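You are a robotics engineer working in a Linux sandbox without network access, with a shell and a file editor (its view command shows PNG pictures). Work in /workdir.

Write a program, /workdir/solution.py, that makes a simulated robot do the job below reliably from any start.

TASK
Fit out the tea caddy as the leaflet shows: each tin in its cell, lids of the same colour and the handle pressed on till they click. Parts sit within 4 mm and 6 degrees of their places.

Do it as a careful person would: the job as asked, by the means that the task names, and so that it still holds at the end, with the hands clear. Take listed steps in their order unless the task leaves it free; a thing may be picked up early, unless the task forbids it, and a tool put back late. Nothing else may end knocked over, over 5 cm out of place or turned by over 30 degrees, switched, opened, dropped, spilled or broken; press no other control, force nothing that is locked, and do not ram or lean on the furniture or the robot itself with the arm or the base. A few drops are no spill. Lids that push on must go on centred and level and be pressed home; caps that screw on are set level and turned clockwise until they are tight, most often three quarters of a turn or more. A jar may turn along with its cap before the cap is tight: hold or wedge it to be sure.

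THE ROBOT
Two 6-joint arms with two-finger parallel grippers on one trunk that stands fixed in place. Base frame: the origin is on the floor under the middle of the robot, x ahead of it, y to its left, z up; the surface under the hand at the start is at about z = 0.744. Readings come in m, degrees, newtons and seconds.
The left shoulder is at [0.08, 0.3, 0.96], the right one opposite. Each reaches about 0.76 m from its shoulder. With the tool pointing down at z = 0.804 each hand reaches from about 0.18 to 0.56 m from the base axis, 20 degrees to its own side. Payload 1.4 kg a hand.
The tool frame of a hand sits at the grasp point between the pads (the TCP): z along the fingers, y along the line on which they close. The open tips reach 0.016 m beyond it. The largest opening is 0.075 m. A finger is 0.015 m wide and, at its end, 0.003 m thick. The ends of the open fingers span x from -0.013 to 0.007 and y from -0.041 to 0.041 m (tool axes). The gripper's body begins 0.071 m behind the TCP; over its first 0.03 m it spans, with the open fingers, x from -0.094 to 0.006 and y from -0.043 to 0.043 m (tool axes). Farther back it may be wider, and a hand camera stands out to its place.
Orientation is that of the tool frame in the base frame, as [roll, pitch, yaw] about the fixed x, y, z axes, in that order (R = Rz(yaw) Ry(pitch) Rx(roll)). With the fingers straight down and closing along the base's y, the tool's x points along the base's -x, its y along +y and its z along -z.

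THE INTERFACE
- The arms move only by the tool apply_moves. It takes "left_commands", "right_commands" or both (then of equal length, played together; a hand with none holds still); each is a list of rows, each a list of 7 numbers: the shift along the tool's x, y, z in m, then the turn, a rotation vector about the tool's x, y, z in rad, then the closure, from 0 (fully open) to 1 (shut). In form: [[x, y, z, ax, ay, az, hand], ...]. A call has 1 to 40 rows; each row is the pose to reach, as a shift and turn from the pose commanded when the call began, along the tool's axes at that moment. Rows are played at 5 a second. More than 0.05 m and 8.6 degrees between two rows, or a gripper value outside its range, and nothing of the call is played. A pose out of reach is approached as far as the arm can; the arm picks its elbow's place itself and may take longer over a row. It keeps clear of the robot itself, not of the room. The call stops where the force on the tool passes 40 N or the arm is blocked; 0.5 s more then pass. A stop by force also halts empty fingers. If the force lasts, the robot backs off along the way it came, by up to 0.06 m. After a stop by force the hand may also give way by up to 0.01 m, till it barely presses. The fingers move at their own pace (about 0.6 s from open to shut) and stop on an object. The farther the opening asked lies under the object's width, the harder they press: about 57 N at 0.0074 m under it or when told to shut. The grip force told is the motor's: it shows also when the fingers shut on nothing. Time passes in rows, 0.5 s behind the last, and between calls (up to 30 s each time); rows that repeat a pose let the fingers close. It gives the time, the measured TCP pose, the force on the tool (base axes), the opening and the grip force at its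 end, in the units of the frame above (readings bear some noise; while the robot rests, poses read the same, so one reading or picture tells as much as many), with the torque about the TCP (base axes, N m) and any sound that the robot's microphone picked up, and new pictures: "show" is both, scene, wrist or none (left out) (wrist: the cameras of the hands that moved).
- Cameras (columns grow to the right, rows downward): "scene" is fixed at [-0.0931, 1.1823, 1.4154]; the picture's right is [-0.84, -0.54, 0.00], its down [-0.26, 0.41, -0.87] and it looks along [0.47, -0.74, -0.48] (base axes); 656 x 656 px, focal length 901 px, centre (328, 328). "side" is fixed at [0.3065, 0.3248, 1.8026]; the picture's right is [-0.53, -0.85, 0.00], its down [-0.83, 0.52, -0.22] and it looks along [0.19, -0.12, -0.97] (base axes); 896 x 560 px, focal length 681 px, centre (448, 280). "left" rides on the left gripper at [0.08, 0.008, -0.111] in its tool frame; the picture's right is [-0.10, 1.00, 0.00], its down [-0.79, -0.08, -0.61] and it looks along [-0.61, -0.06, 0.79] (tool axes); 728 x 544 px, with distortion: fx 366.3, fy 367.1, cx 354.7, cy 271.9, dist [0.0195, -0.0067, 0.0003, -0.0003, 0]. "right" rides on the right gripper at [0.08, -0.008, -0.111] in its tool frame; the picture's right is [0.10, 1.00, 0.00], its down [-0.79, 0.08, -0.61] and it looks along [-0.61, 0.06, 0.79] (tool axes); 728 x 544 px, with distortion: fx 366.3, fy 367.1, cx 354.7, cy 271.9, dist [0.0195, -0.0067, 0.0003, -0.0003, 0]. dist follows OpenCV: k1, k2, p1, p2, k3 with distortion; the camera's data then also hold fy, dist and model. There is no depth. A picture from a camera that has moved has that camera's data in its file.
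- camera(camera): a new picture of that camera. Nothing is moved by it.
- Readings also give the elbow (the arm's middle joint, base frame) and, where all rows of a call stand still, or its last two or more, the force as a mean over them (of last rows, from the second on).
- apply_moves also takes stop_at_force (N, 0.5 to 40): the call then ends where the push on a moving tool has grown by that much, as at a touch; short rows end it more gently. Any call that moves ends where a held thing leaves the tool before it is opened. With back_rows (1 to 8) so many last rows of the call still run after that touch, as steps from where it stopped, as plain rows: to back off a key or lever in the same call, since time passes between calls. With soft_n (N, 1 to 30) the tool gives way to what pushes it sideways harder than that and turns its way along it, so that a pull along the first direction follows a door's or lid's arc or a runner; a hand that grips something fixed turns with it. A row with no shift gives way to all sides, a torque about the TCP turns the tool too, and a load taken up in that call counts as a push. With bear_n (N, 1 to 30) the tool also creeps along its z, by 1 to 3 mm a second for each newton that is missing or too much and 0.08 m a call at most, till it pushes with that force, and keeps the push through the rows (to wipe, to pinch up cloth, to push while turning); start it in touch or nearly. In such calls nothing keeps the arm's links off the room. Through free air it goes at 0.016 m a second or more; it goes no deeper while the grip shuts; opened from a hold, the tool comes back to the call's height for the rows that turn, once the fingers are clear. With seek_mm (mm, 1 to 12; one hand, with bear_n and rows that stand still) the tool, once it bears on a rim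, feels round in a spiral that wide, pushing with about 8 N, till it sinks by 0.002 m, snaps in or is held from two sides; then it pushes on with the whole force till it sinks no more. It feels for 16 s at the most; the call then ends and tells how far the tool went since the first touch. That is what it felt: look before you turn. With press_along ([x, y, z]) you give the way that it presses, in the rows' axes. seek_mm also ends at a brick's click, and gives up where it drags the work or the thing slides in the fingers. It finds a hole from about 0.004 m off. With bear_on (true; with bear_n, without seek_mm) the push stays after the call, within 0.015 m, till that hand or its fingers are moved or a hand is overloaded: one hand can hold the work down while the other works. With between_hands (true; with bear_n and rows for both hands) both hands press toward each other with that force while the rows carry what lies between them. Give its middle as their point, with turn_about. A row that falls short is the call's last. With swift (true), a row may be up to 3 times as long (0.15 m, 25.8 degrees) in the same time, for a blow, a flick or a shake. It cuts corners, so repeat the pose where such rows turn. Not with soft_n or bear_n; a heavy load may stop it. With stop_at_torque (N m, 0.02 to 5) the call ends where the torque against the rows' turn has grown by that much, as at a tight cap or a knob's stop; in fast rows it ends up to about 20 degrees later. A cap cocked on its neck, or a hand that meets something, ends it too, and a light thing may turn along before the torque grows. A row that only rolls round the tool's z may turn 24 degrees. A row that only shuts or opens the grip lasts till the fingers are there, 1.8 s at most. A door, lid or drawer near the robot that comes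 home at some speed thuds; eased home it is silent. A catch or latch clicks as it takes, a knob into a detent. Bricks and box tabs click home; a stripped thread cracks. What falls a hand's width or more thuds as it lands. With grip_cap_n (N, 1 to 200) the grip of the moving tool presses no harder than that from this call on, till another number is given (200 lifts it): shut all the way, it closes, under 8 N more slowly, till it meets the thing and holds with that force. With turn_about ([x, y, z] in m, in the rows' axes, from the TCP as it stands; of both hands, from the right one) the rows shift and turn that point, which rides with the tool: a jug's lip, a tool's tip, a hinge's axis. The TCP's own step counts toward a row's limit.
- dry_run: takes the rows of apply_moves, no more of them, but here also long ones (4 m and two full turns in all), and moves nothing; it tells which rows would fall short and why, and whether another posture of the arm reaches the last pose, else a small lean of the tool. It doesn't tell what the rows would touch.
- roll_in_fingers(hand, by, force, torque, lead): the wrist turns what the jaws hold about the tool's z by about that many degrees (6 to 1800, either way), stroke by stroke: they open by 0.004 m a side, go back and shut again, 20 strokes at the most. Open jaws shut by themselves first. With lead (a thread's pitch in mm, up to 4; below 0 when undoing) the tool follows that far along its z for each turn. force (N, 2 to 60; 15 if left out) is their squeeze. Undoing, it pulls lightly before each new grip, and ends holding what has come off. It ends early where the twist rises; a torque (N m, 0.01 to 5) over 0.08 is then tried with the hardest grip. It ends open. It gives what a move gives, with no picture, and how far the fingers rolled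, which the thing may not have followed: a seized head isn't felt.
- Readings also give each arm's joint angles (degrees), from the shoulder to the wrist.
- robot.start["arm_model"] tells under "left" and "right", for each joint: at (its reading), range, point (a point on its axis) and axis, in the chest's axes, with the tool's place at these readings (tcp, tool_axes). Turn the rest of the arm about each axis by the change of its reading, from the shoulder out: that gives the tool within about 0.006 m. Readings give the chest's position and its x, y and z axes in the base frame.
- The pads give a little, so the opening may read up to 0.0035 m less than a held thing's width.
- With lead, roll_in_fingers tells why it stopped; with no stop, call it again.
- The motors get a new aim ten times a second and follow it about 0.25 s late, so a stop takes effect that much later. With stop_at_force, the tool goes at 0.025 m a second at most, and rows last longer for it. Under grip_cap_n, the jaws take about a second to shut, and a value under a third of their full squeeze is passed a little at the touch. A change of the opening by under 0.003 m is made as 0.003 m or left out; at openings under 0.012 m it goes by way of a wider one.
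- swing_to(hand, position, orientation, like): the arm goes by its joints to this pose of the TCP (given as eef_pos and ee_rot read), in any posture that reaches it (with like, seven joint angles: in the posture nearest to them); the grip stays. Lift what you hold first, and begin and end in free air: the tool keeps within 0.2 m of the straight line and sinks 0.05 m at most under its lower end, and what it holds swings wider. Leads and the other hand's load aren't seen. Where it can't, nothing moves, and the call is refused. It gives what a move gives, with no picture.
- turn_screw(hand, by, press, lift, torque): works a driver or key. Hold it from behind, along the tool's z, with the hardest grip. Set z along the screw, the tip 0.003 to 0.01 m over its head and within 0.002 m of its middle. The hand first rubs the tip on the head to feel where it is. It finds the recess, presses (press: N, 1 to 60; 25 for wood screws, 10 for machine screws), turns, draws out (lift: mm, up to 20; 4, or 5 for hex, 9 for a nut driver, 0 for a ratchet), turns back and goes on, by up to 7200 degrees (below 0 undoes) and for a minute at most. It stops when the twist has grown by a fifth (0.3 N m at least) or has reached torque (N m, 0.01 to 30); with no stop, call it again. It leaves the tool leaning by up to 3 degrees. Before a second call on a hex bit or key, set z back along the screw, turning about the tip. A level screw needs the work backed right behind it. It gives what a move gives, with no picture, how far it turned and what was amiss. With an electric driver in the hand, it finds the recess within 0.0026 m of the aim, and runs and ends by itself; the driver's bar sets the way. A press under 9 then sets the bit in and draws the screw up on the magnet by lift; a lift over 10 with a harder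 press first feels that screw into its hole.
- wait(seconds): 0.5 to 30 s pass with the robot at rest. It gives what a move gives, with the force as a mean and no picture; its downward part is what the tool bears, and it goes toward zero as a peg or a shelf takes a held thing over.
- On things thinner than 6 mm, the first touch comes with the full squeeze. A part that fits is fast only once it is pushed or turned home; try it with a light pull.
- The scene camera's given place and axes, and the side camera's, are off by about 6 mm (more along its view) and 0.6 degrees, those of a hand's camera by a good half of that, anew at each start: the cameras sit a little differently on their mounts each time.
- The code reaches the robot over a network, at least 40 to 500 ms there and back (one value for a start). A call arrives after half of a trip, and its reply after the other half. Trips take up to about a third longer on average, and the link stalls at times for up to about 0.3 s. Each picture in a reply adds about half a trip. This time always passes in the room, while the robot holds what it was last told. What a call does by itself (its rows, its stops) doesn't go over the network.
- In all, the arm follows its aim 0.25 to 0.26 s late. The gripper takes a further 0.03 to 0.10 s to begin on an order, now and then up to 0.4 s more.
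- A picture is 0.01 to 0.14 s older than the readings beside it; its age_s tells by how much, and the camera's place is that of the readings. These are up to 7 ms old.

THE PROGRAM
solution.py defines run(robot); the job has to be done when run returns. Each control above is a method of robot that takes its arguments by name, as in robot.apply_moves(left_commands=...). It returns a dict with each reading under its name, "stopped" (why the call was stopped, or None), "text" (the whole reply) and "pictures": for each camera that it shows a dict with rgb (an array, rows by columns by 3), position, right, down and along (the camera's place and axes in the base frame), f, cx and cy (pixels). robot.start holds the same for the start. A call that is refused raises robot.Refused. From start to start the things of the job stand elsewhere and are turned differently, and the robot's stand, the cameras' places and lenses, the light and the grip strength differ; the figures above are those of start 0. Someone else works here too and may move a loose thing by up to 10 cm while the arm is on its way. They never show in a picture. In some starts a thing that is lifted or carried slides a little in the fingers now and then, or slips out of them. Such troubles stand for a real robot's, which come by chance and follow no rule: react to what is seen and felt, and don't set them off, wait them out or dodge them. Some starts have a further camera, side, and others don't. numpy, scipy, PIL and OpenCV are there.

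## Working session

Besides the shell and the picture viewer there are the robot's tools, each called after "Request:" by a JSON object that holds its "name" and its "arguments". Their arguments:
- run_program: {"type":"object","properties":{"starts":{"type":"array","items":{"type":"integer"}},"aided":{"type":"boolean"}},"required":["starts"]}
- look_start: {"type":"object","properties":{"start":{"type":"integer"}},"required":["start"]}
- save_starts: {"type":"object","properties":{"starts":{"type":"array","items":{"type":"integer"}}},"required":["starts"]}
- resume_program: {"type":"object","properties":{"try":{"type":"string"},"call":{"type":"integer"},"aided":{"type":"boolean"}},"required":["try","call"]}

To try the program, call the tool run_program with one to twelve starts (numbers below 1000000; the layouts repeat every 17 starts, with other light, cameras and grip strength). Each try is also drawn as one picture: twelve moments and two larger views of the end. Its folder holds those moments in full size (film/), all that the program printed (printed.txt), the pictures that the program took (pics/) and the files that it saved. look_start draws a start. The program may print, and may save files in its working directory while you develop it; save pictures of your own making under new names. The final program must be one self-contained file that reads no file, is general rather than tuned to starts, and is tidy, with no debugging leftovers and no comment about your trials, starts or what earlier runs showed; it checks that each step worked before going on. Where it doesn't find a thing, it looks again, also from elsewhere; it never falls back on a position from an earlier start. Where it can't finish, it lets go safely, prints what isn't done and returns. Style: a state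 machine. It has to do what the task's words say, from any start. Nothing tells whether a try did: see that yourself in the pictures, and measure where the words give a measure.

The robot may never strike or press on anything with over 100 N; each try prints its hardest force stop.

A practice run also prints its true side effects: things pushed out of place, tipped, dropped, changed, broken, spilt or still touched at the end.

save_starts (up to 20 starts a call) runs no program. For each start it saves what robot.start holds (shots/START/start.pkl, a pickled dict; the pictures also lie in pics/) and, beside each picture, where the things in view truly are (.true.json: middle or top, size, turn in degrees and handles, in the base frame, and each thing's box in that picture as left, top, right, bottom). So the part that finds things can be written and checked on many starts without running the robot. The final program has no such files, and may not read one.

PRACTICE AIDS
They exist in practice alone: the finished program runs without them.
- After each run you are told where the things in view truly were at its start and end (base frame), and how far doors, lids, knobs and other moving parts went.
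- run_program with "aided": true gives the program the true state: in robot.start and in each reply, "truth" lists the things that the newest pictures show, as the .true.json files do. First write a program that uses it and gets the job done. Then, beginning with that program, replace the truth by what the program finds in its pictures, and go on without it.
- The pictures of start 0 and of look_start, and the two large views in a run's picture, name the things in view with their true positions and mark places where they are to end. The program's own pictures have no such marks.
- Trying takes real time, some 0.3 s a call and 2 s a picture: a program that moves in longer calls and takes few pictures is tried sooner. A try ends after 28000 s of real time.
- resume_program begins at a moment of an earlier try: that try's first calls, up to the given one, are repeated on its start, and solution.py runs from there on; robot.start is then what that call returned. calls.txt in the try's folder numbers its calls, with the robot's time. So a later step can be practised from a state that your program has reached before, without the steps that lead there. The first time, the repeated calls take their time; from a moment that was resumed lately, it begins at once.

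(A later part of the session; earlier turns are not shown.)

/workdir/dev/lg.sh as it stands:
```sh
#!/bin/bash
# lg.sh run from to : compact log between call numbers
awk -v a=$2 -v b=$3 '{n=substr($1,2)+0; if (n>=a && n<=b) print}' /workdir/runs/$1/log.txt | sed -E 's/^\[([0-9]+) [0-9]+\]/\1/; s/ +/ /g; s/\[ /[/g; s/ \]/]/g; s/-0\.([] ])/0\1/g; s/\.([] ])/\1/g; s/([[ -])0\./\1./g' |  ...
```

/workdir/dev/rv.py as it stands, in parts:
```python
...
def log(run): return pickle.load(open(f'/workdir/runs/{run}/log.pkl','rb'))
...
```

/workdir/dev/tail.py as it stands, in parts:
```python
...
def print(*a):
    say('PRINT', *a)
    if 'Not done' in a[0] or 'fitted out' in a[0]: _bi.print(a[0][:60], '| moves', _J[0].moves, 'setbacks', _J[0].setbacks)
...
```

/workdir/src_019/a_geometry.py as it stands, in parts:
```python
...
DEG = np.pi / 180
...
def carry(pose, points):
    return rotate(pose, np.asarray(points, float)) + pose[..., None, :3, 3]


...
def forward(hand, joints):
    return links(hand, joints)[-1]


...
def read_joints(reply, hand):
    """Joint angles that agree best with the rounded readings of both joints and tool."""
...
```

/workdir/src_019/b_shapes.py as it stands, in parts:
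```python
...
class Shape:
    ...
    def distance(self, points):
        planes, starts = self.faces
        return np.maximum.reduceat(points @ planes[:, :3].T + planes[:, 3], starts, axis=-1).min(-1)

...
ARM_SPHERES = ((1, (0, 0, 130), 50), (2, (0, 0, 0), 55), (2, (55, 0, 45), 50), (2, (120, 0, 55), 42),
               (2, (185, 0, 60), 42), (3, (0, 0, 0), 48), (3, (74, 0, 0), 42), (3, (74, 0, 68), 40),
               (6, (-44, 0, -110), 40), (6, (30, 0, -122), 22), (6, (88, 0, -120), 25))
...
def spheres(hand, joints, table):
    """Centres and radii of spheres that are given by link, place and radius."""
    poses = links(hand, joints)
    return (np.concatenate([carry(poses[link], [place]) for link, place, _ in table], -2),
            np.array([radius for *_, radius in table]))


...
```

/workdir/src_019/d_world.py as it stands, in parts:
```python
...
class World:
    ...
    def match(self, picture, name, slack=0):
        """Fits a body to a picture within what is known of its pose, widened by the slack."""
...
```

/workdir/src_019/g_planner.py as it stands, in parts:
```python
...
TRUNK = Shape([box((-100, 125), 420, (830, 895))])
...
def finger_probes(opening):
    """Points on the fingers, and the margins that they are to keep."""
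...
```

```bash
cd /workdir && cat dev/rv.py | head -40; cat > /tmp/a.py <<'E'
import sys; sys.path.insert(0,'/workdir/dev')
from rv import *
np.set_printoptions(precision=1,suppress=True,linewidth=200)
Lg=log('019_start15')
for n in list(range(317,345))+list(range(368,392)):
    e=Lg[n]; q=read_joints(e['r'],'left')
    print(n,e['by'][:8],'q',q/DEG,'lag',(e['cmd']['left']-q)/DEG,'b',e['bias']['left']/DEG,'f',e['fric']['left']/DEG,'F',e['r']['left_contact_force'])
E
python /tmp/a.py | sed -E 's/ +/ /g; s/\[ /[/g'
```

```text
"""rv.py run:call:cam ...  overlay after re-studying the picture from the saved state (suffix :0 = before, :n = no overlay)"""
import sys; sys.path.insert(0,'/workdir/dev')
from lib import *
import functools
@functools.lru_cache(None)
def log(run): return pickle.load(open(f'/workdir/runs/{run}/log.pkl','rb'))
def rebuild(s):
    w=World(s['stance']);sh={n:b.shape for n,b in w.bodies.items()}
    w.bodies={n:Body(p,T.copy(),SHAPES.get(n) or sh.get(n)) for n,(p,T) in s['bodies'].items()}
    w.spans=dict(s['spans']);w.values=deepcopy(s['values']);w.covariance=s['cov'].astype(float).copy();w.slack=deepcopy(s['slack'])
    L=Lookout(World(s['stance']));L.world=w;L.sightings={n:int(n in w.bodies) for n in SHAPES};return w,L
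def picture(run,n,c):
    d=dict(log(run)[n]['r']['pictures'][c]);k=sum(c in e['r']['pictures'] for e in log(run)[:n]);d['rgb']=cv2.imread(sorted(glob.glob(f'/workdir/runs/{run}/pics/*_{c}.png'),key=lambda f:int(f.split('/')[-1].split('_')[0]))[k])[:,:,::-1];return Picture(c,d)
CAM={'l':'left','r':'right','s':'scene','t':'side'}
def full(run): a,b=run.split('_');return '%03d_start%s'%(int(a),b.replace('start',''))
if __name__=='__main__':
    ims=[]
    for a in sys.argv[1:]:
        run,n,c,*o=a.split(':');run=full(run);n=next(e['n'] for e in log(run)[int(n):] if 'world' in e and CAM[c] in e['r']['pictures']);p=picture(run,n,CAM[c]);w,L=rebuild(log(run)[n]['world'])
        out=[]
        for k in SHAPES:
            if k in w.bodies:
                m=w.match(p,k)
                if m.score and (not SHAPES[k].rings or w.bodies[k].parent!='table' or m.score<.6): out.append('%s %.2f/%.2f/%.0f/%.1f'%(''.join(x[:2] for x in k.split()),m.score,m.share,m.surprise,L.paint(p,k,m,1)))
        print(a,'; '.join(out).replace('0.','.'))
        if not o: L.study(p)
        im=overlay(w,p,['x'] if o==['n'] else None)
        if p.hand: im=im[::-1,::-1].copy()
        cv2.putText(im,a,(5,20),0,.6,(0,0,255),2);ims.append(im)
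    cv2.imwrite('/workdir/v/a.png',mont(ims,2 if len(ims)>1 else 1,728,544) if len(ims)<5 else mont(ims,3,546,408))
317 go q [7.8 59.8 -48.9 76.9 -9.9 -64.9] lag [-0. -0.9 2.4 -1.5 0. 0. ] b [-0. -0.6 1.4 -1.1 -0. -0. ] f [-0.1 -0.3 -1.4 -1.1 -0. -0. ] F [-9.8, -2.0, -2.7]
318 look q [7.8 59.7 -48.9 77.1 -9.9 -64.9] lag [-0.1 -0.6 1.4 -1.3 -0. -0.1] b [-0. -0.6 1.4 -1.1 -0. -0. ] f [-0.1 -0.3 -1.4 -1.1 -0. -0. ] F [-8.5, -1.0, -2.3]
319 g q [7.8 59.7 -48.9 77.1 -9.9 -64.9] lag [-0.1 -0.6 1.4 -1.3 -0. -0.1] b [-0. -0.6 1.4 -1.1 -0. -0. ] f [-0.1 -0.3 -1.4 -1.1 -0. -0. ] F [-7.9, -0.4, -1.6]
320 g q [7.8 59.7 -48.9 77.1 -9.9 -64.9] lag [-0.1 -0.6 1.4 -1.3 -0. -0.1] b [-0. -0.6 1.4 -1.1 -0. -0. ] f [-0.1 -0.3 -1.4 -1.1 -0. -0. ] F [-7.6, -1.5, -3.1]
321 g q [7.8 59.7 -48.9 77.1 -9.9 -64.9] lag [-0.1 -0.6 1.4 -1.3 -0. -0.1] b [-0. -0.6 1.4 -1.1 -0. -0. ] f [-0.1 -0.3 -1.4 -1.1 -0. -0. ] F [-8.5, -0.5, -1.6]
322 travel q [-6.7 84.5 -74.7 55.1 41.9 52.9] lag [-0.6 -1. 7.3 -6. 0.3 0.7] b [-0. -0.6 1.4 -1.1 -0. -0. ] f [-0.1 -0.3 -1.4 -1.1 -0. -0. ] F [-2.2, 3.0, 6.2]
323 look q [-6.6 84.2 -74.3 54.9 41.9 52.8] lag [-0.2 -0.3 1. -0.9 -0. 0.1] b [-0. -0.6 1.4 -1.1 -0. -0. ] f [-0.1 -0.3 -1.4 -1.1 -0. -0. ] F [-2.0, 0.7, -0.3]
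324 settle q [-6.5 66.8 -38.2 32.3 42.8 52.5] lag [0.1 3. 1.7 -0.3 -0.9 0.3] b [-0.1 -0.4 1.4 -0.9 -0. -0. ] f [-0.2 -0. -1.4 -0.9 -0. -0. ] F [-6.3, 0.3, 6.5]
325 settle q [-6.2 80.3 -64.4 45.4 43.8 52.1] lag [-0.4 2.3 3. -0.6 -1. 0.4] b [-0.1 -0.3 1.5 -0.8 -0. -0. ] f [-0.2 0.1 -1.5 -0.8 -0. -0. ] F [3.7, 2.2, 5.0]
326 settle q [-6. 78. -59.2 42.5 45. 51.7] lag [-0.3 2.9 2.3 -0.3 -1.2 0.4] b [-0.1 -0.2 1.6 -0.8 -0. -0. ] f [-0.2 0.2 -1.6 -0.8 -0. -0. ] F [-4.9, 0.8, 7.0]
327 settle q [-5.9 78.2 -59.4 42.7 45.9 51.4] lag [-0.2 3.8 1.2 -0.3 -0.9 0.3] b [-0.1 -0.1 1.5 -0.8 -0. -0. ] f [-0.2 0.3 -1.5 -0.8 -0. -0. ] F [-8.6, 1.1, 7.2]
328 settle q [-5.7 78.6 -59.7 41.7 47.1 50.8] lag [-0.3 3.6 1.6 0.1 -1.2 0.5] b [-0.1 -0. 1.5 -0.7 -0. -0. ] f [-0.2 0.3 -1.5 -0.7 -0. -0. ] F [-10.6, 1.3, 7.7]
329 settle q [-5.5 78.9 -59.5 40.9 48.3 50.4] lag [-0.3 3.5 2.2 -0.1 -1.3 0.4] b [-0.1 0.1 1.5 -0.7 -0. -0. ] f [-0.2 0.4 -1.5 -0.7 -0. -0. ] F [-0.3, 1.3, 8.2]
330 settle q [-6.1 81.2 -66.1 47.9 43.7 53.1] lag [-0.5 2.8 3.4 -0.7 -1. 1.7] b [-0.2 0.1 1.6 -0.7 -0.1 0.1] f [-0.2 0.5 -1.6 -0.7 -0.1 0.1] F [0.2, 0.8, 7.4]
331 settle q [-5.7 80.2 -62.8 45. 46.1 52.1] lag [-0.6 2.3 4.1 -1. -2.5 1.1] b [-0.2 0.1 1.7 -0.8 -0.1 0.1] f [-0.2 0.4 -1.7 -0.8 -0.1 0.1] F [-11.0, 2.9, 7.8]
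332 settle q [-5.2 79.3 -59.4 42. 48.4 51.1] lag [-0.7 3.5 1.1 0.6 -2.4 1.1] b [-0.2 0.2 1.6 -0.7 -0.1 0.1] f [-0.2 0.5 -1.6 -0.7 -0.1 0.1] F [6.3, 1.8, 7.3]
333 go q [-5.4 81.5 -64.1 45. 46.2 52.1] lag [-2. 3.9 2.7 -0.4 -5.5 2.9] b [-0.2 0.2 1.6 -0.7 -0.1 0.1] f [-0.2 0.5 -1.6 -0.7 -0.1 0.1] F [-2.0, 4.7, 10.3]
334 settle q [-6.7 83.7 -64.9 46.1 42.4 54.5] lag [0. 1.7 3.5 -1.5 0.1 0.5] b [-0.2 -0.1 1.8 -0.9 -0.3 -0.1] f [-0.2 0.3 -1.8 -0.9 -0.3 -0.1] F [-7.8, 1.3, 5.8]
335 settle q [-6.4 84.5 -66.1 46.7 43.8 54.4] lag [-0.1 1.6 3.1 -1.3 -1.7 0. ] b [-0.2 -0.2 1.9 -1. -0.3 -0.1] f [-0.2 0.2 -1.9 -1. -0.3 -0.1] F [-10.5, 1.5, 6.5]
336 settle q [-6.1 85.9 -68.4 47.8 45.5 54.4] lag [-0.1 0.7 4.5 -2.3 -2. -0.1] b [-0.2 -0.3 2. -1.1 -0.3 -0.1] f [-0.3 0.1 -2. -1.1 -0.3 -0.1] F [-8.4, 1.6, 5.1]
337 settle q [-5.7 87. -70.2 48.4 47.3 54.4] lag [-0.2 0.9 4. -2.1 -2.1 -0.1] b [-0.2 -0.4 2.1 -1.2 -0.3 -0.1] f [-0.3 0. -2.1 -1.2 -0.3 -0.1] F [-7.5, 1.6, 4.7]
338 settle q [-6.9 82.1 -62.1 44.7 41.3 53.7] lag [0.1 2.3 1.7 -1.1 0.8 0.9] b [-0.2 -0.3 2. -1.2 -0.2 -0. ] f [-0.2 0.1 -2. -1.2 -0.2 -0. ] F [-3.2, 0.1, 4.4]
339 settle q [-7. 82.1 -61.8 44. 41.2 53.6] lag [-0.1 1.9 2.4 -1.1 -0.2 0. ] b [-0.2 -0.3 1.9 -1.1 -0.2 -0. ] f [-0.2 0.1 -1.9 -1.1 -0.2 -0. ] F [-4.0, 0.2, 4.3]
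340 g q [-7. 82.8 -63.3 44.7 41.3 53.7] lag [-0. 1.2 3.8 -1.8 -0.2 -0. ] b [-0.2 -0.3 1.9 -1.1 -0.2 -0. ] f [-0.2 0.1 -1.9 -1.1 -0.2 -0. ] F [-0.9, 0.8, 4.9]
341 go q [-7. 81.8 -65.9 49.9 41.4 53.7] lag [-0.2 -3.5 2.6 -1.6 -0.3 -0.1] b [-0.2 -0.4 1.9 -1.2 -0.2 -0. ] f [-0.2 0.2 -1.9 -1.2 -0.2 -0. ] F [-1.8, -0.6, -3.2]
342 travel q [21.5 31.2 12.6 10.9 32. 37.9] lag [0.3 1.4 1.8 -2.6 -0.5 -0.9] b [-0.2 -0.4 1.9 -1.2 -0.2 -0. ] f [-0.2 0.2 -1.9 -1.2 -0.2 -0. ] F [0.1, 0.9, 3.6]
343 look q [21.3 31.1 12.7 10.8 32. 37.9] lag [0. -0.3 1.9 -1.1 -0.3 -0.1] b [-0.2 -0.4 1.9 -1.2 -0.2 -0. ] f [-0.2 0.2 -1.9 -1.2 -0.2 -0. ] F [4.4, 2.5, 0.2]
344 settle q [21.6 32.2 15. 9.1 32. 38. ] lag [0.4 1.5 1.2 -1.1 -0.2 -0.1] b [-0. -0.4 1.7 -1.2 -0.2 -0. ] f [-0.1 0.3 -1.7 -1.2 -0.2 -0. ] F [-0.8, -1.1, 2.6]
368 look q [21.8 30.9 12. 12.8 31.3 38.1] lag [0. -0.4 0.6 -0.9 -0.3 -0.1] b [0. -0.4 0.6 -0.9 -0.2 -0. ] f [-0. 0.1 -0.6 -0.9 -0.2 -0. ] F [1.0, 0.6, -0.8]
369 travel q [53.5 12.5 46.3 23.3 -4.8 -15.9] lag [0.6 1.3 1.7 -2.6 -0.6 -0.5] b [0. -0.4 0.6 -0.9 -0.2 -0. ] f [-0. 0.1 -0.6 -0.9 -0.2 -0. ] F [1.4, 0.3, 3.5]
370 look q [53.3 12.5 46.3 23.3 -4.8 -15.9] lag [0.2 -0.4 0.7 -0.9 -0.3 -0.1] b [0. -0.4 0.6 -0.9 -0.2 -0. ] f [-0. 0.1 -0.6 -0.9 -0.2 -0. ] F [0.1, 0.0, -3.3]
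371 settle q [53.3 14.6 47.7 19.7 -4.8 -15.8] lag [0. 1.5 0.7 -1.9 -0.3 -0.1] b [0. -0.2 0.7 -1.1 -0.2 -0. ] f [-0. 0.3 -0.7 -1.1 -0.2 -0. ] F [-0.7, -1.6, 3.3]
372 settle q [53.3 14.9 48.1 19. -4.7 -15.8] lag [0.1 1.6 0.5 -1.7 -0.2 -0. ] b [0. -0.1 0.7 -1.2 -0.2 -0. ] f [-0. 0.4 -0.7 -1.2 -0.2 -0. ] F [-2.2, -1.5, 1.2]
373 go q [53.6 16.9 48.1 17.5 -4.7 -15.5] lag [0.6 3.3 1.7 -4.2 -0.3 0.7] b [0. -0.1 0.7 -1.2 -0.2 -0. ] f [-0. 0.4 -0.7 -1.2 -0.2 -0. ] F [0.9, -0.9, 3.6]
374 settle q [53.4 17. 48.6 16.6 -4.7 -15.6] lag [0.2 3.1 0.9 -3.8 -0.2 0.1] b [0. 0.1 0.8 -1.4 -0.2 -0. ] f [-0. 0.6 -0.8 -1.4 -0.2 -0. ] F [-1.7, -2.5, 2.5]
375 settle q [53.2 16.1 48.9 15.9 -4.8 -15.6] lag [0.3 4.5 0.8 -3.6 -0.2 -0. ] b [0. 0.3 0.8 -1.5 -0.2 -0. ] f [-0. 0.8 -0.8 -1.5 -0.2 -0. ] F [-0.9, 0.9, 2.5]
376 settle q [53.2 15.8 49.2 15.8 -4.8 -15.6] lag [0.1 5. 0.6 -3.7 -0.2 -0. ] b [0. 0.3 0.8 -1.6 -0.2 -0. ] f [-0. 0.9 -0.8 -1.6 -0.2 -0. ] F [0.0, 1.5, 1.5]
377 settle q [53.2 14.8 49.6 14.9 -4.8 -15.6] lag [-0. 6.2 0.1 -3. -0.2 -0. ] b [0. 0.4 0.7 -1.7 -0.2 -0. ] f [-0. 0.9 -0.7 -1.7 -0.2 -0. ] F [-1.1, 0.5, 3.1]
378 settle q [53.3 14.7 50.1 14.6 -4.7 -15.6] lag [-0. 6.5 -0.6 -2.9 -0.3 -0.1] b [0. 0.5 0.6 -1.7 -0.2 -0. ] f [-0. 1. -0.6 -1.7 -0.2 -0. ] F [-1.8, -0.8, 2.4]
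379 settle q [53.2 14.4 50.1 14.5 -4.7 -15.6] lag [0.1 7. -0.8 -2.9 -0.2 -0. ] b [0. 0.6 0.5 -1.8 -0.2 -0. ] f [-0. 1.1 -0.5 -1.8 -0.2 -0. ] F [-2.4, -1.4, 1.6]
380 settle q [53.2 14.5 50.1 14.3 -4.8 -15.6] lag [0.1 7.1 -0.9 -2.8 -0.2 -0. ] b [0. 0.7 0.5 -1.8 -0.2 -0. ] f [-0. 1.2 -0.5 -1.8 -0.2 -0. ] F [-2.3, -0.7, 3.4]
381 settle q [53.2 14.1 50.1 14. -4.8 -15.6] lag [0. 7.6 -1.1 -2.5 -0.2 -0.1] b [0. 0.8 0.4 -1.8 -0.2 -0. ] f [-0. 1.3 -0.4 -1.8 -0.2 -0. ] F [-3.1, -0.7, 2.3]
382 settle q [53.2 14. 50.3 13.8 -4.8 -15.6] lag [0.1 7.9 -1.5 -2.3 -0.2 -0. ] b [0. 0.9 0.3 -1.7 -0.2 -0. ] f [-0. 1.4 -0.3 -1.7 -0.2 -0. ] F [-3.1, -1.4, 2.0]
383 g q [53.2 13.9 50.4 13.6 -4.7 -15.6] lag [0. 7.9 -1.5 -2.1 -0.3 -0.1] b [0. 0.9 0.3 -1.7 -0.2 -0. ] f [-0. 1.4 -0.3 -1.7 -0.2 -0. ] F [-1.5, -1.9, 2.1]
384 g q [53.2 14.1 50.3 13.6 -4.7 -15.6] lag [0. 7.7 -1.5 -2. -0.3 -0. ] b [0. 0.9 0.3 -1.7 -0.2 -0. ] f [-0. 1.4 -0.3 -1.7 -0.2 -0. ] F [-2.0, -1.0, 2.6]
385 go q [53. 4.1 50.3 16.3 -4.9 -15.6] lag [0.2 5.8 -1.2 -1.7 -0.1 -0. ] b [0. 0.9 0.3 -1.7 -0.2 -0. ] f [-0. 1.4 -0.3 -1.7 -0.2 -0. ] F [-0.4, 2.3, -4.4]
386 travel q [49.6 8.1 48.6 24.6 1.8 30.2] lag [0.1 8. -0.4 -2.8 1.1 1.1] b [0. 0.9 0.3 -1.7 -0.2 -0. ] f [-0. 1.4 -0.3 -1.7 -0.2 -0. ] F [-1.8, 0.1, 2.9]
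387 look q [49.4 2.7 48.7 24.4 1.5 30.1] lag [0.3 6.3 0.2 -1.5 0. 0.1] b [0. 0.9 0.3 -1.7 -0.2 -0. ] f [-0. 1.4 -0.3 -1.7 -0.2 -0. ] F [1.8, 3.3, 0.2]
388 travel q [49.4 2.5 48.7 24.5 1.5 30.1] lag [0.3 6.5 0.2 -1.6 0.1 0.1] b [0. 0.9 0.3 -1.7 -0.2 -0. ] f [-0. 1.4 -0.3 -1.7 -0.2 -0. ] F [2.2, 4.3, -0.2]
389 look q [49.1 -2.9 48.8 24.7 1.4 30.1] lag [0.3 6.3 0.2 -1.9 -0.1 -0.1] b [0. 0.9 0.3 -1.7 -0.2 -0. ] f [-0. 1.4 -0.3 -1.7 -0.2 -0. ] F [-0.9, 1.6, 0.9]
390 travel q [49.1 -3. 48.8 24.6 1.4 30.1] lag [0.4 6.3 0.2 -1.8 -0.1 -0. ] b [0. 0.9 0.3 -1.7 -0.2 -0. ] f [-0. 1.4 -0.3 -1.7 -0.2 -0. ] F [1.0, 4.8, -0.1]
391 settle q [48.9 10.7 49.8 19.1 1.3 30.2] lag [0.2 7.6 -2. -2.3 -0.1 -0.2] b [0. 1.1 0.1 -1.6 -0.2 -0. ] f [-0. 1.6 -0.1 -1.6 -0.2 -0. ] F [-5.2, -3.9, 1.0]
```

```bash
cd /workdir && cat > /tmp/a.py <<'E'
import sys; sys.path.insert(0,'/workdir/dev')
from rv import *
import re,collections
np.set_printoptions(precision=1,suppress=True,linewidth=200)
Lg=log('019_start15')
print('\n'.join(l[:200] for l in Lg[375]['r']['text'].split('\n')))
C=collections.Counter()
for r in sorted(glob.glob('runs/019_*')):
    for e in log(r.split('/')[1]):
        for l in e['r']['text'].split('\n'):
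            k=re.sub(r'[-\d.]+','#',l)[:70]
            if not re.match(r'(left|right)_|time_s|chest|truth',k): C[k]+=1
print(C.most_common(20))
for n in list(range(8,318,9)):
    e=Lg[n]; q=read_joints(e['r'],'left')
    print(n,e['by'][:8],'q',q/DEG,'lag',(e['cmd']['left']-q)[1:4]/DEG,'b',e['bias']['left'][1:4]/DEG,'f',e['fric']['left'][1:4]/DEG)
E
python /tmp/a.py | sed -E 's/ +/ /g; s/\[ /[/g'
```

```text
time_s: 889.2
left_eef_pos: [0.2065, 0.4992, 0.7725]
left_ee_rot: [177.9, 10.1, -111.0]
left_contact_force: [-0.9, 0.9, 2.5]
left_torque: [-0.07, -0.03, -0.07]
left_width: 0.0716
left_grasp_force: 0.1
left_joint angles: [-53.2, 16.1, 0.0, 138.9, 15.9, 94.8, 15.6]
left_elbow: [0.116, 0.3749, 1.2141]
left hand out of reach, approached as far as the arm can: row 8 (row 8: the arm would meet the robot's body; short by 0.004 m and 1.0 degrees)
right_eef_pos: [0.2486, -0.3666, 0.9889]
right_ee_rot: [179.8, -0.5, 160.2]
right_contact_force: [-0.4, -0.6, -0.2]
right_torque: [0.03, 0.02, 0.01]
right_width: 0.0089
right_grasp_force: 0.0
right_joint angles: [-19.6, -5.7, 0.0, 108.1, 78.1, 89.8, 0.2]
right_elbow: [0.0539, -0.298, 1.2231]
left joints allow a turn about the tool's z of: [0.0, -90.0]
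chest position: [-0.0001, 0.0, 0.96]
chest axes: [[1.0, 0.0, 0.0], [0.0, 1.0, 0.0], [0.0, 0.0, 1.0]]
[("left joints allow a turn about the tool's z of: [#, #]", 4924), ("right joints allow a turn about the tool's z of: [#, #]", 4618), ('heard: snap', 66), ('stopped in row # (left hand): the held thing left the tool; the comman', 4), ('left hand out of reach, approached as far as the arm can: row # (row #', 3), ('heard: thud, thud', 2), ('right hand out of reach, approached as far as the arm can: row # (row ', 1)]
8 look q [-45.3 2.3 5.1 78.1 -9.7 -18.6] lag [-0.1 0. 0. ] b [0. 0. 0.] f [0. 0. 0.]
17 go q [-27.6 65. -51.8 60.8 11.7 53.6] lag [1.6 -2.2 1.3] b [-0.1 -0.4 0.1] f [-0.1 0.4 0.1]
26 settle q [8.9 35.9 2.1 32.5 -3.2 -4.3] lag [1.2 -1.3 0.6] b [-0.2 -0.1 -0.2] f [-0.2 0.1 -0.2]
35 settle q [8.7 35.8 2.3 32.1 -3.3 -4.2] lag [-0.1 -0.2 -0.1] b [-0.1 -0.2 -0.1] f [-0.1 0.2 -0.1]
44 go q [9. 38.1 7.3 26.8 -2.5 -3.7] lag [1.7 -1.6 1.2] b [-0.1 -0.2 -0.1] f [-0.1 0.2 -0.1]
53 travel q [8.9 32.6 5.3 32.9 -2.8 -3.9] lag [-0.2 -0.2 -0.1] b [-0.2 -0.2 -0. ] f [-0.1 0.2 -0. ]
62 travel q [8.5 34.3 1.8 53.6 18.8 84.7] lag [1.1 0.8 -0.8] b [-0.1 -0.3 -0. ] f [0.1 0.3 -0. ]
71 settle q [7.8 35.1 2.5 51.1 18.7 84.4] lag [1.3 -1.3 0.8] b [-0.1 -0.2 -0. ] f [0. 0.2 -0. ]
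80 settle q [7.9 35.3 2.4 51.4 18.7 84.4] lag [1.1 -1.2 0.5] b [-0.2 -0.1 -0.1] f [-0. 0.1 -0.1]
89 look q [7.8 37. 4. 48.3 18.7 84.4] lag [-0.2 -0. -0.1] b [-0.2 -0. -0.1] f [-0.1 0. -0.1]
98 look q [7.8 34.9 0.7 54.2 18.7 84.4] lag [-0.4 -0. -0.1] b [-0.3 -0. -0.1] f [-0. 0. -0.1]
107 travel q [5.6 48.3 -22.6 64.1 8.8 81.9] lag [1.4 0.9 -0.9] b [-0.1 -0.2 0. ] f [-0.1 0.2 0. ]
116 settle q [5.1 48.6 -20.9 61.2 8.7 81.9] lag [-0.1 -0.1 -0.1] b [-0.2 -0. -0.1] f [-0.1 0. -0.1]
125 look q [4.8 52. -17. 54.5 8.4 81.9] lag [-0.1 0.1 -0.2] b [-0.2 -0. -0.1] f [-0.1 0. -0.1]
134 look q [30. 61.5 -50.5 52.3 -1.7 0.8] lag [-0.2 -0. -0. ] b [-0.3 0. -0.1] f [0. -0. -0.1]
143 settle q [0.2 53.6 -34. 71.4 -4.6 96.5] lag [-0.4 0.1 -0.2] b [-0.4 0.2 -0.2] f [0.2 -0.2 -0.2]
152 go q [-0.9 55.4 -30. 65.3 -6. 96.2] lag [1.2 1. -0.8] b [-0.5 0.1 -0.2] f [0.1 -0.1 -0.2]
161 go q [-0.7 53.3 -34. 70.9 -6. 96.3] lag [-2.1 -1.1 0.8] b [-0.5 0. -0.1] f [0. -0. -0.1]
170 travel q [6.1 49.4 -29. 68.9 -1.6 -16.4] lag [0.8 1.2 -1. ] b [-0.5 0.1 -0.2] f [0.1 -0.1 -0.2]
179 look q [6.6 52.2 -26. 63.7 -1.8 -16.5] lag [-0.7 0.3 -0.3] b [-0.7 0.2 -0.2] f [0. -0.2 -0.2]
188 look q [6.8 50.3 -30.8 70.1 -1.8 -16.5] lag [-0.8 0.3 -0.2] b [-0.7 0.3 -0.3] f [0. -0.3 -0.3]
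197 look q [5.4 34.3 -3.5 57.9 -1.9 -17.5] lag [-0.5 0.2 -0.1] b [-0.6 0.1 -0.2] f [0.2 -0.1 -0.2]
206 look q [5.6 38.8 0.3 50.3 -1.9 -17.5] lag [-0.5 -0. -0. ] b [-0.6 -0.1 0. ] f [0.2 0.1 0. ]
215 look q [11.4 16.1 24.4 48.2 -1.5 2. ] lag [-0.6 -0. 0.1] b [-0.5 0. -0.1] f [0.1 -0. -0.1]
224 settle q [17.2 53.2 -34. 71. -4.1 -95.4] lag [-0.4 0. -0.1] b [-0.4 -0. -0.1] f [0.1 0. -0.1]
233 g q [17.8 56.3 -29.7 64.8 -3.4 -95.4] lag [-0.3 0. 0. ] b [-0.4 -0. -0.1] f [0.1 0. -0.1]
242 settle q [30.1 -3.5 58.5 34.2 12.2 80.1] lag [1. 0.3 -1.4] b [-0.3 0.5 -0.7] f [0.5 -0.5 -0.7]
251 look q [13.1 37.1 -5.9 49.5 -10.6 -39. ] lag [-0.3 0.5 -0.8] b [-0.4 0.5 -0.8] f [0.1 -0.5 -0.8]
260 g q [13.1 39.7 -2.3 43.3 -10.1 -39. ] lag [-0.4 0.6 -0.7] b [-0.4 0.5 -0.8] f [0.1 -0.5 -0.8]
269 g q [44.4 16.1 37.1 19.2 -10.5 -23.4] lag [1.1 0.4 -1.1] b [-0.2 0.7 -1. ] f [0.2 -0.7 -1. ]
278 look q [10.9 19.9 19.2 36.2 -15. -39.9] lag [-0.3 0.5 -1.2] b [-0.3 0.5 -1.2] f [0.1 -0.5 -1.2]
287 g q [11.3 24.9 22.5 29.1 -14. -39.9] lag [1.3 1.6 -0.5] b [-0.3 0.5 -1.2] f [0.1 -0.5 -1.2]
296 settle q [-10. 38.9 13.9 36.2 -10.2 -79.4] lag [1.8 -0.4 -0.8] b [-0. 0.3 -0.8] f [0.3 -0.3 -0.8]
305 settle q [7.8 57.3 -40.8 69.8 -9.9 -64.9] lag [1.1 1.3 -1.3] b [-0.5 1.1 -1. ] f [-0.1 -1.1 -1. ]
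314 g q [7.8 59.6 -41.1 69.9 -10. -64.9] lag [4.9 3.2 -1.5] b [-0.6 1.3 -1. ] f [-0.3 -1.3 -1. ]
```

```bash
cd /workdir && cat > /tmp/a.py <<'E'
import sys; sys.path.insert(0,'/workdir/dev')
from rv import *
import re,collections
np.set_printoptions(precision=1,suppress=True,linewidth=200)
for r in sorted(glob.glob('runs/01[0-9]_*')):
    try: Lg=log(r.split('/')[1])
    except Exception: continue
    for e in Lg:
        for l in e['r']['text'].split('\n'):
            if 'out of reach' in l:
                h=l.split()[0]; q=read_joints(e['r'],h)
                c=e['cmd'][h] if 'cmd' in e else q
                pts,m=finger_probes(e['r'][h+'_width']*1e3); P=carry(forward(h,c),pts); ce,ra=spheres(h,c,ARM_SPHERES[2:])
                d=np.r_[TRUNK.distance(P)-m,TRUNK.distance(ce)-ra]; A=np.vstack([P,ce])
                print(r[5:],e['n'],h,q/DEG,np.array(e['r'][h+'_eef_pos'])*1e3,l.split(':',1)[1][:130],'gap %.0f'%d.min(),A[d.argmin()])
E
python /tmp/a.py | sed -E 's/ +/ /g; s/\[ /[/g' | head -30; grep -l "dry_run" dev/*.py | head; ls dev
```

```text
015_start29 129 left [-29.3 22. 39.7 -6.5 -22.5 -31.1] [422.7 145.1 802.3] row 2 (row 2: the arm would meet the robot's body; short by 0.004 m and 1.0 degrees) gap 29 [179.3 171.7 828.5]
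015_start29 130 left [-29.3 22. 39.7 -6.4 -22.5 -31.1] [422.6 145.2 802.2] row 1 (row 1: the arm would meet the robot's body; short by 0.018 m and 4.0 degrees) gap 9 [158.8 181.7 832.9]
015_start29 131 left [-28.9 23. 39.6 -6.1 -22.1 -31.2] [419.8 148.6 794.7] row 1 (row 1: the arm would meet the robot's body; short by 0.01 m and 2.0 degrees) gap -7 [143.4 188.9 840.4]
019_start14 473 right [1.5 75.1 -74. 52.5 19.4 -36.3] [686.4 -363.7 883.4] row 1 (row 1: the arm is stretched; short by 0.014 m and 1.0 degrees) gap 215 [389.8 -291.4 1074.7]
019_start15 240 left [30.1 -4.1 58.3 34.6 12.2 80. ] [221.5 401.8 814. ] row 8 (row 8: the arm would meet the robot's body; short by 0.004 m and 0.0 degrees) gap 29 [158.5 377.4 871.9]
019_start15 373 left [53.6 16.9 48.1 17.5 -4.7 -15.5] [203.2 497.5 771.8] row 5 (row 5: the arm would meet the robot's body; short by 0.006 m and 0.0 degrees) gap 15 [165.4 395.3 861.1]
019_start15 375 left [53.2 16.1 48.9 15.9 -4.8 -15.6] [206.5 499.2 772.5] row 8 (row 8: the arm would meet the robot's body; short by 0.004 m and 1.0 degrees) gap 19 [169.4 394.9 858.2]
base0.py
base1.py
cats.py
dips.py
ed.py
fake.py
fit.py
grips.py
keys.py
kin0.py
lay.py
lg.sh
lib.py
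mk.sh
mkmaps.py
plan.py
replay.py
rv.py
sm.py
st.py
tail.py
tfind.py
track.py
util.py
vis0.py
x1.py
x2.py
x3.py
zv.py
```

```bash
cd /workdir && ls runs/019_start15/film | head -20; ls runs/019_start15/pics | grep scene
```

```text
00_0s.png
01_61s.png
02_146s.png
03_233s.png
04_360s.png
05_685s.png
06_851s.png
07_1138s.png
08_1402s.png
09_1728s.png
10_2361s.png
11_2491s.png
000_scene.json
000_scene.png
167_scene.json
167_scene.png
441_scene.json
441_scene.png
```

View /workdir/runs/019_start15/pics/167_scene.png

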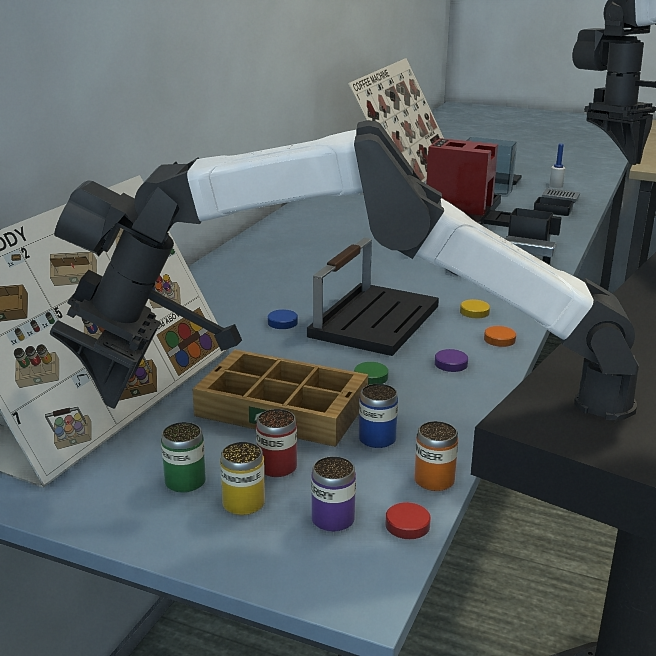

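```bash
cd /workdir && dev/lg.sh 019_start30 516 690 130 | grep -E "MOVE|PRINT" | awk 'NR<14 || NR>34'; dev/lg.sh 019_start30 596 601 130; echo; dev/lg.sh 019_start33 486 545 130 | grep -v settle | cut -c1-110 | grep -E "dip|look" | awk '/dip/{print;getline;print}'; dev/lg.sh 019_start23 452 492 130 | grep -E "MOVE|PRINT|look" | tail -12
```

```text
516 == MOVE orange lid right -> table cost 12.0 tilt 55 from [795 -213] to [730 -110]
519 == MOVE orange lid right -> table cost 13.8 tilt 55 from [803 -227] to [780 -230]
536 == MOVE orange lid right -> table cost 11.4 tilt 55 from [786 -229] to [720 -120]
538 == MOVE orange lid right -> table cost 11.9 tilt 55 from [790 -239] to [720 -140]
558 == MOVE orange lid right -> table cost 15.1 tilt 50 from [726 -148] to [690 -60]
560 == MOVE handle right -> table cost 2.9 tilt 15 from [573 -248] to [310 110]
578 == MOVE orange lid right -> table cost 5.5 tilt 50 from [736 -169] to [640 -190]
580 == MOVE orange lid right -> table cost 5.5 tilt 50 from [724 -148] to [640 -180]
596 == MOVE orange lid right -> orange tin cost 6.8 tilt 44 from [718 -150] to [414 2]
598 == MOVE orange lid right -> table cost 5.5 tilt 50 from [729 -169] to [640 -190]
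600 == MOVE orange lid right -> orange tin cost 6.9 tilt 44 from [719 -151] to [414 2]
602 == MOVE orange lid right -> table cost 5.5 tilt 50 from [726 -165] to [640 -190]
604 == MOVE orange lid right -> orange tin cost 7.0 tilt 44 from [719 -151] to [414 2]
648 == MOVE orange lid right -> orange tin cost 7.0 tilt 49 from [720 -136] to [414 2]
650 == MOVE orange lid right -> table cost 5.5 tilt 50 from [731 -154] to [640 -180]
652 == MOVE orange lid right -> table cost 5.5 tilt 50 from [728 -127] to [640 -180]
668 == MOVE orange lid right -> table cost 5.5 tilt 50 from [725 -129] to [640 -180]
684 == MOVE orange lid right -> orange tin cost 4.4 tilt 49 from [700 -141] to [414 2]
596 look rl ca ra orL 4 
596 == MOVE orange lid right -> orange tin cost 6.8 tilt 44 from [718 -150] to [414 2]
596 REACH
598 look r orL 1 
598 == MOVE orange lid right -> table cost 5.5 tilt 50 from [729 -169] to [640 -190]
598 REACH
600 look r orL 1 
600 == MOVE orange lid right -> orange tin cost 6.9 tilt 44 from [719 -151] to [414 2]
600 REACH

489 dip [.1 .2 19.9 .1 .3 20.7] lean [-.2 -.4]
490 look lr ca ra ha 13 [.1 0 20.9 .1 .1 21] lean [0 -.3]
495 dip [0 .2 20 0 .1 20.6] lean [-.2 -.1]
496 look lr ca ra ha 13 [.2 -.1 20.6 .2 -.3 21.2] lean [-.2 -.1]
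501 dip [-.2 .4 20.2 -.2 .3 21.1] lean [-.3 .1]
502 look lr ca ra ha 13 [-.1 .1 20.6 -.1 -.1 21.4] lean [-.2 .1]
507 dip [-.1 .2 20.1 -.1 0 20.4] lean [-.1 -.2]
508 look lr ca ra ha 13 [-.1 .1 20.4 -.1 -.1 20.7] lean [-.1 -.1]
516 dip [1 .1 19.7 1 .2 19.9] lean [-.1 -.1]
517 look lr ca ra ha 13 [.5 0 20.4 .5 0 20.2] lean [.1 0]
526 dip [-1.1 .4 19.5 -1.1 -.3 19.6] lean [0 .1]
527 look lr ca ra ha 13 [-.9 0 20.1 -.9 -.8 20.1] lean [0 .2]
532 dip [-.3 .8 20 -.3 .8 19.4] lean [.2 .1]
533 look lr ca ra ha 13 [.1 .2 20.3 .1 .1 19.8] lean [.1 .2]
542 dip [-1.6 .7 12.9 -1.6 1 11.3] lean [.4 -.5]
543 look lr ca ra ha 13 [-.8 .2 12.6 -.8 .4 12.2] lean [.1 -.4]
460 == MOVE blue lid right -> blue tin cost 6.2 tilt 44 from [736 -268] to [390 42]
463 look r blL 1 
472 look r ca ra blL blT 5 [-1.7 .2 25.8] lean [.2 .2]
475 look r ca ra blL blT 5 [0 .1 14] lean [0 -.3]
477 look r ca ra blL blT 5 [.1 1.4 15.6] lean [-.1 -.8]
479 look r ca ra blL blT 5 [-.6 -.4 4.4] lean [.1 .5]
485 look rl ca ra blL blT 8 [.1 0 .1] lean [.1 -.1]
485 == MOVE handle right -> caddy cost .3 tilt 10 from [319 -180] to [436 -8]
487 look r ca 4 
489 look lrs ca ra 7 
490 PRINT REACH: the handle isn't where it was
491 == MOVE handle right -> caddy cost .5 tilt 15 from [319 -180] to [437 -8]
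```

```bash
cd /workdir && export OMP_NUM_THREADS=1 && cat dev/track.py | head -20; python dev/rv.py 19_30:598:r 19_30:600:r 19_30:602:r:0 19_30:604:r:0; cat > /tmp/a.py <<'E'
import sys; sys.path.insert(0,'/workdir/dev')
from rv import *
np.set_printoptions(precision=1,suppress=True,linewidth=200)
Lg=log('019_start30')
for n in (515,519,536,538,558,560,578,580,596,598,600,602,604,650,652,668,684):
    e=Lg[n]; q=read_joints(e['r'],'right')
    t=[t for t in e['r'].get('truth') or [] if 'orange' in t['name'] and 'lid' in t['name']]
    w=e.get('world')
    print(n,'q',q/DEG,'est',e['poses']['orange lid'][:3,3],'true',t and np.array(t[0]['centre'])*1e3,'off',w and w['values']['right offset']/DEG)
E
python /tmp/a.py | sed -E 's/ +/ /g; s/\[ /[/g'
```

```text
"""track.py run name : the true path of a thing (changes only)"""
import sys; sys.path.insert(0,'/workdir/dev')
from rv import *
last=None;ln=0
for e in log(full(sys.argv[1])):
    for t in e['r'].get('truth') or []:
        if t['name']==sys.argv[2]:
            c=np.array(t['centre'])*1e3
            if last is None or norm(c-last)>float((sys.argv+[4])[3]): print('(%d)%d:%s/%d'%(ln,e['n'],c.round().astype(int),t['tilt']),end=' ');last=c
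            ln=e['n']
print()
19_30:598:r orli .13/1.00/4/.7
19_30:600:r orli .07/.94/0/.5
19_30:602:r:0 orli .11/1.00/4/.7
19_30:604:r:0 orli .13/1.00/10/.7
515 q [-19.7 -6. 17.9 78.6 -0.1 -0.1] est [795.5 -212.5 749.6] true [798. -206. 757.] off None
519 q [11.6 83.2 -58.4 6.3 2. -89.4] est [802.5 -227.2 749.6] true [798. -206. 757.] off [-0. 0.3 -0.2 2.6 -0.3 0.5]
536 q [10.5 72.1 -35.3 -4.6 0.9 -90.8] est [786.2 -229. 749.6] true [788. -221. 757.] off [-0. 0.3 -0.2 2.6 -0.3 0.5]
538 q [12.7 82.1 -55.3 6.9 10.3 -83.5] est [790.3 -238.9 749.6] true [788. -221. 757.] off [-0. 0.3 -0.2 2.6 -0.3 0.5]
558 q [22.8 68.5 -26.8 -8.1 19.4 -76.7] est [725.8 -147.5 749.7] true [728. -141. 757.] off [-0. 0.3 -0.1 2.6 -0.3 0.5]
560 q [3.5 84.3 -67.2 22.9 -26.3 64.7] est [738. -167.2 749.6] true [728. -141. 757.] off [-0. 0.3 -0.2 2.6 -0.3 0.6]
578 q [60. 47.9 -34.8 62.1 -9.4 -39.3] est [736.4 -168.8 749.6] true [728. -141. 757.] off [0. 0.3 -0.2 2.6 -0.3 0.5]
580 q [14.2 65.6 -26.6 -2.3 -3.6 -93.5] est [724.2 -147.6 749.6] true [728. -141. 757.] off [-0.1 0.3 -0.2 2.6 -0.3 0.5]
596 q [7.7 47.1 9.9 -18.6 -0.7 87.8] est [718.1 -150.1 749.6] true [722. -143. 757.] off [-0.1 0.3 -0.2 2.6 -0.3 0.6]
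598 q [14.2 80.1 -64.7 26.8 3.7 2.9] est [728.8 -168.5 749.6] true [722. -143. 757.] off [-0.1 0.3 -0.2 2.6 -0.3 0.6]
600 q [7.7 65. -25.2 -2.9 -1.6 87.9] est [718.6 -151.3 749.6] true [722. -143. 757.] off [-0.1 0.3 -0.2 2.6 -0.3 0.6]
602 q [14.2 77.8 -58.4 23.9 3.4 2.6] est [726.2 -164.9 749.6] true [722. -143. 757.] off [-0.1 0.3 -0.2 2.6 -0.3 0.6]
604 q [9. 63.3 -22.2 -4.6 1.9 90.9] est [718.8 -150.9 749.6] true [722. -143. 757.] off [-0.1 0.3 -0.2 2.6 -0.3 0.6]
650 q [19.1 80.5 -61.3 23.9 22.5 20.7] est [730.9 -154.2 749.7] true [723. -128. 757.] off [-0.1 0.3 -0.1 2.6 -0.4 0.6]
652 q [9.3 65.5 -26.9 -2.5 -0.3 89.1] est [728.4 -126.6 749.7] true [732. -120. 757.] off [-0.1 0.3 -0.1 2.6 -0.4 0.6]
668 q [7.7 46.7 10. -18. -0.6 88.3] est [724.8 -128.9 749.7] true [728. -122. 757.] off [-0.1 0.3 -0.1 2.6 -0.4 0.6]
684 q [7.8 46.4 10. -17. -2.1 87.9] est [700.3 -140.7 749.7] true [704. -133. 757.] off [-0.1 0.3 -0.1 2.6 -0.4 0.6]
```

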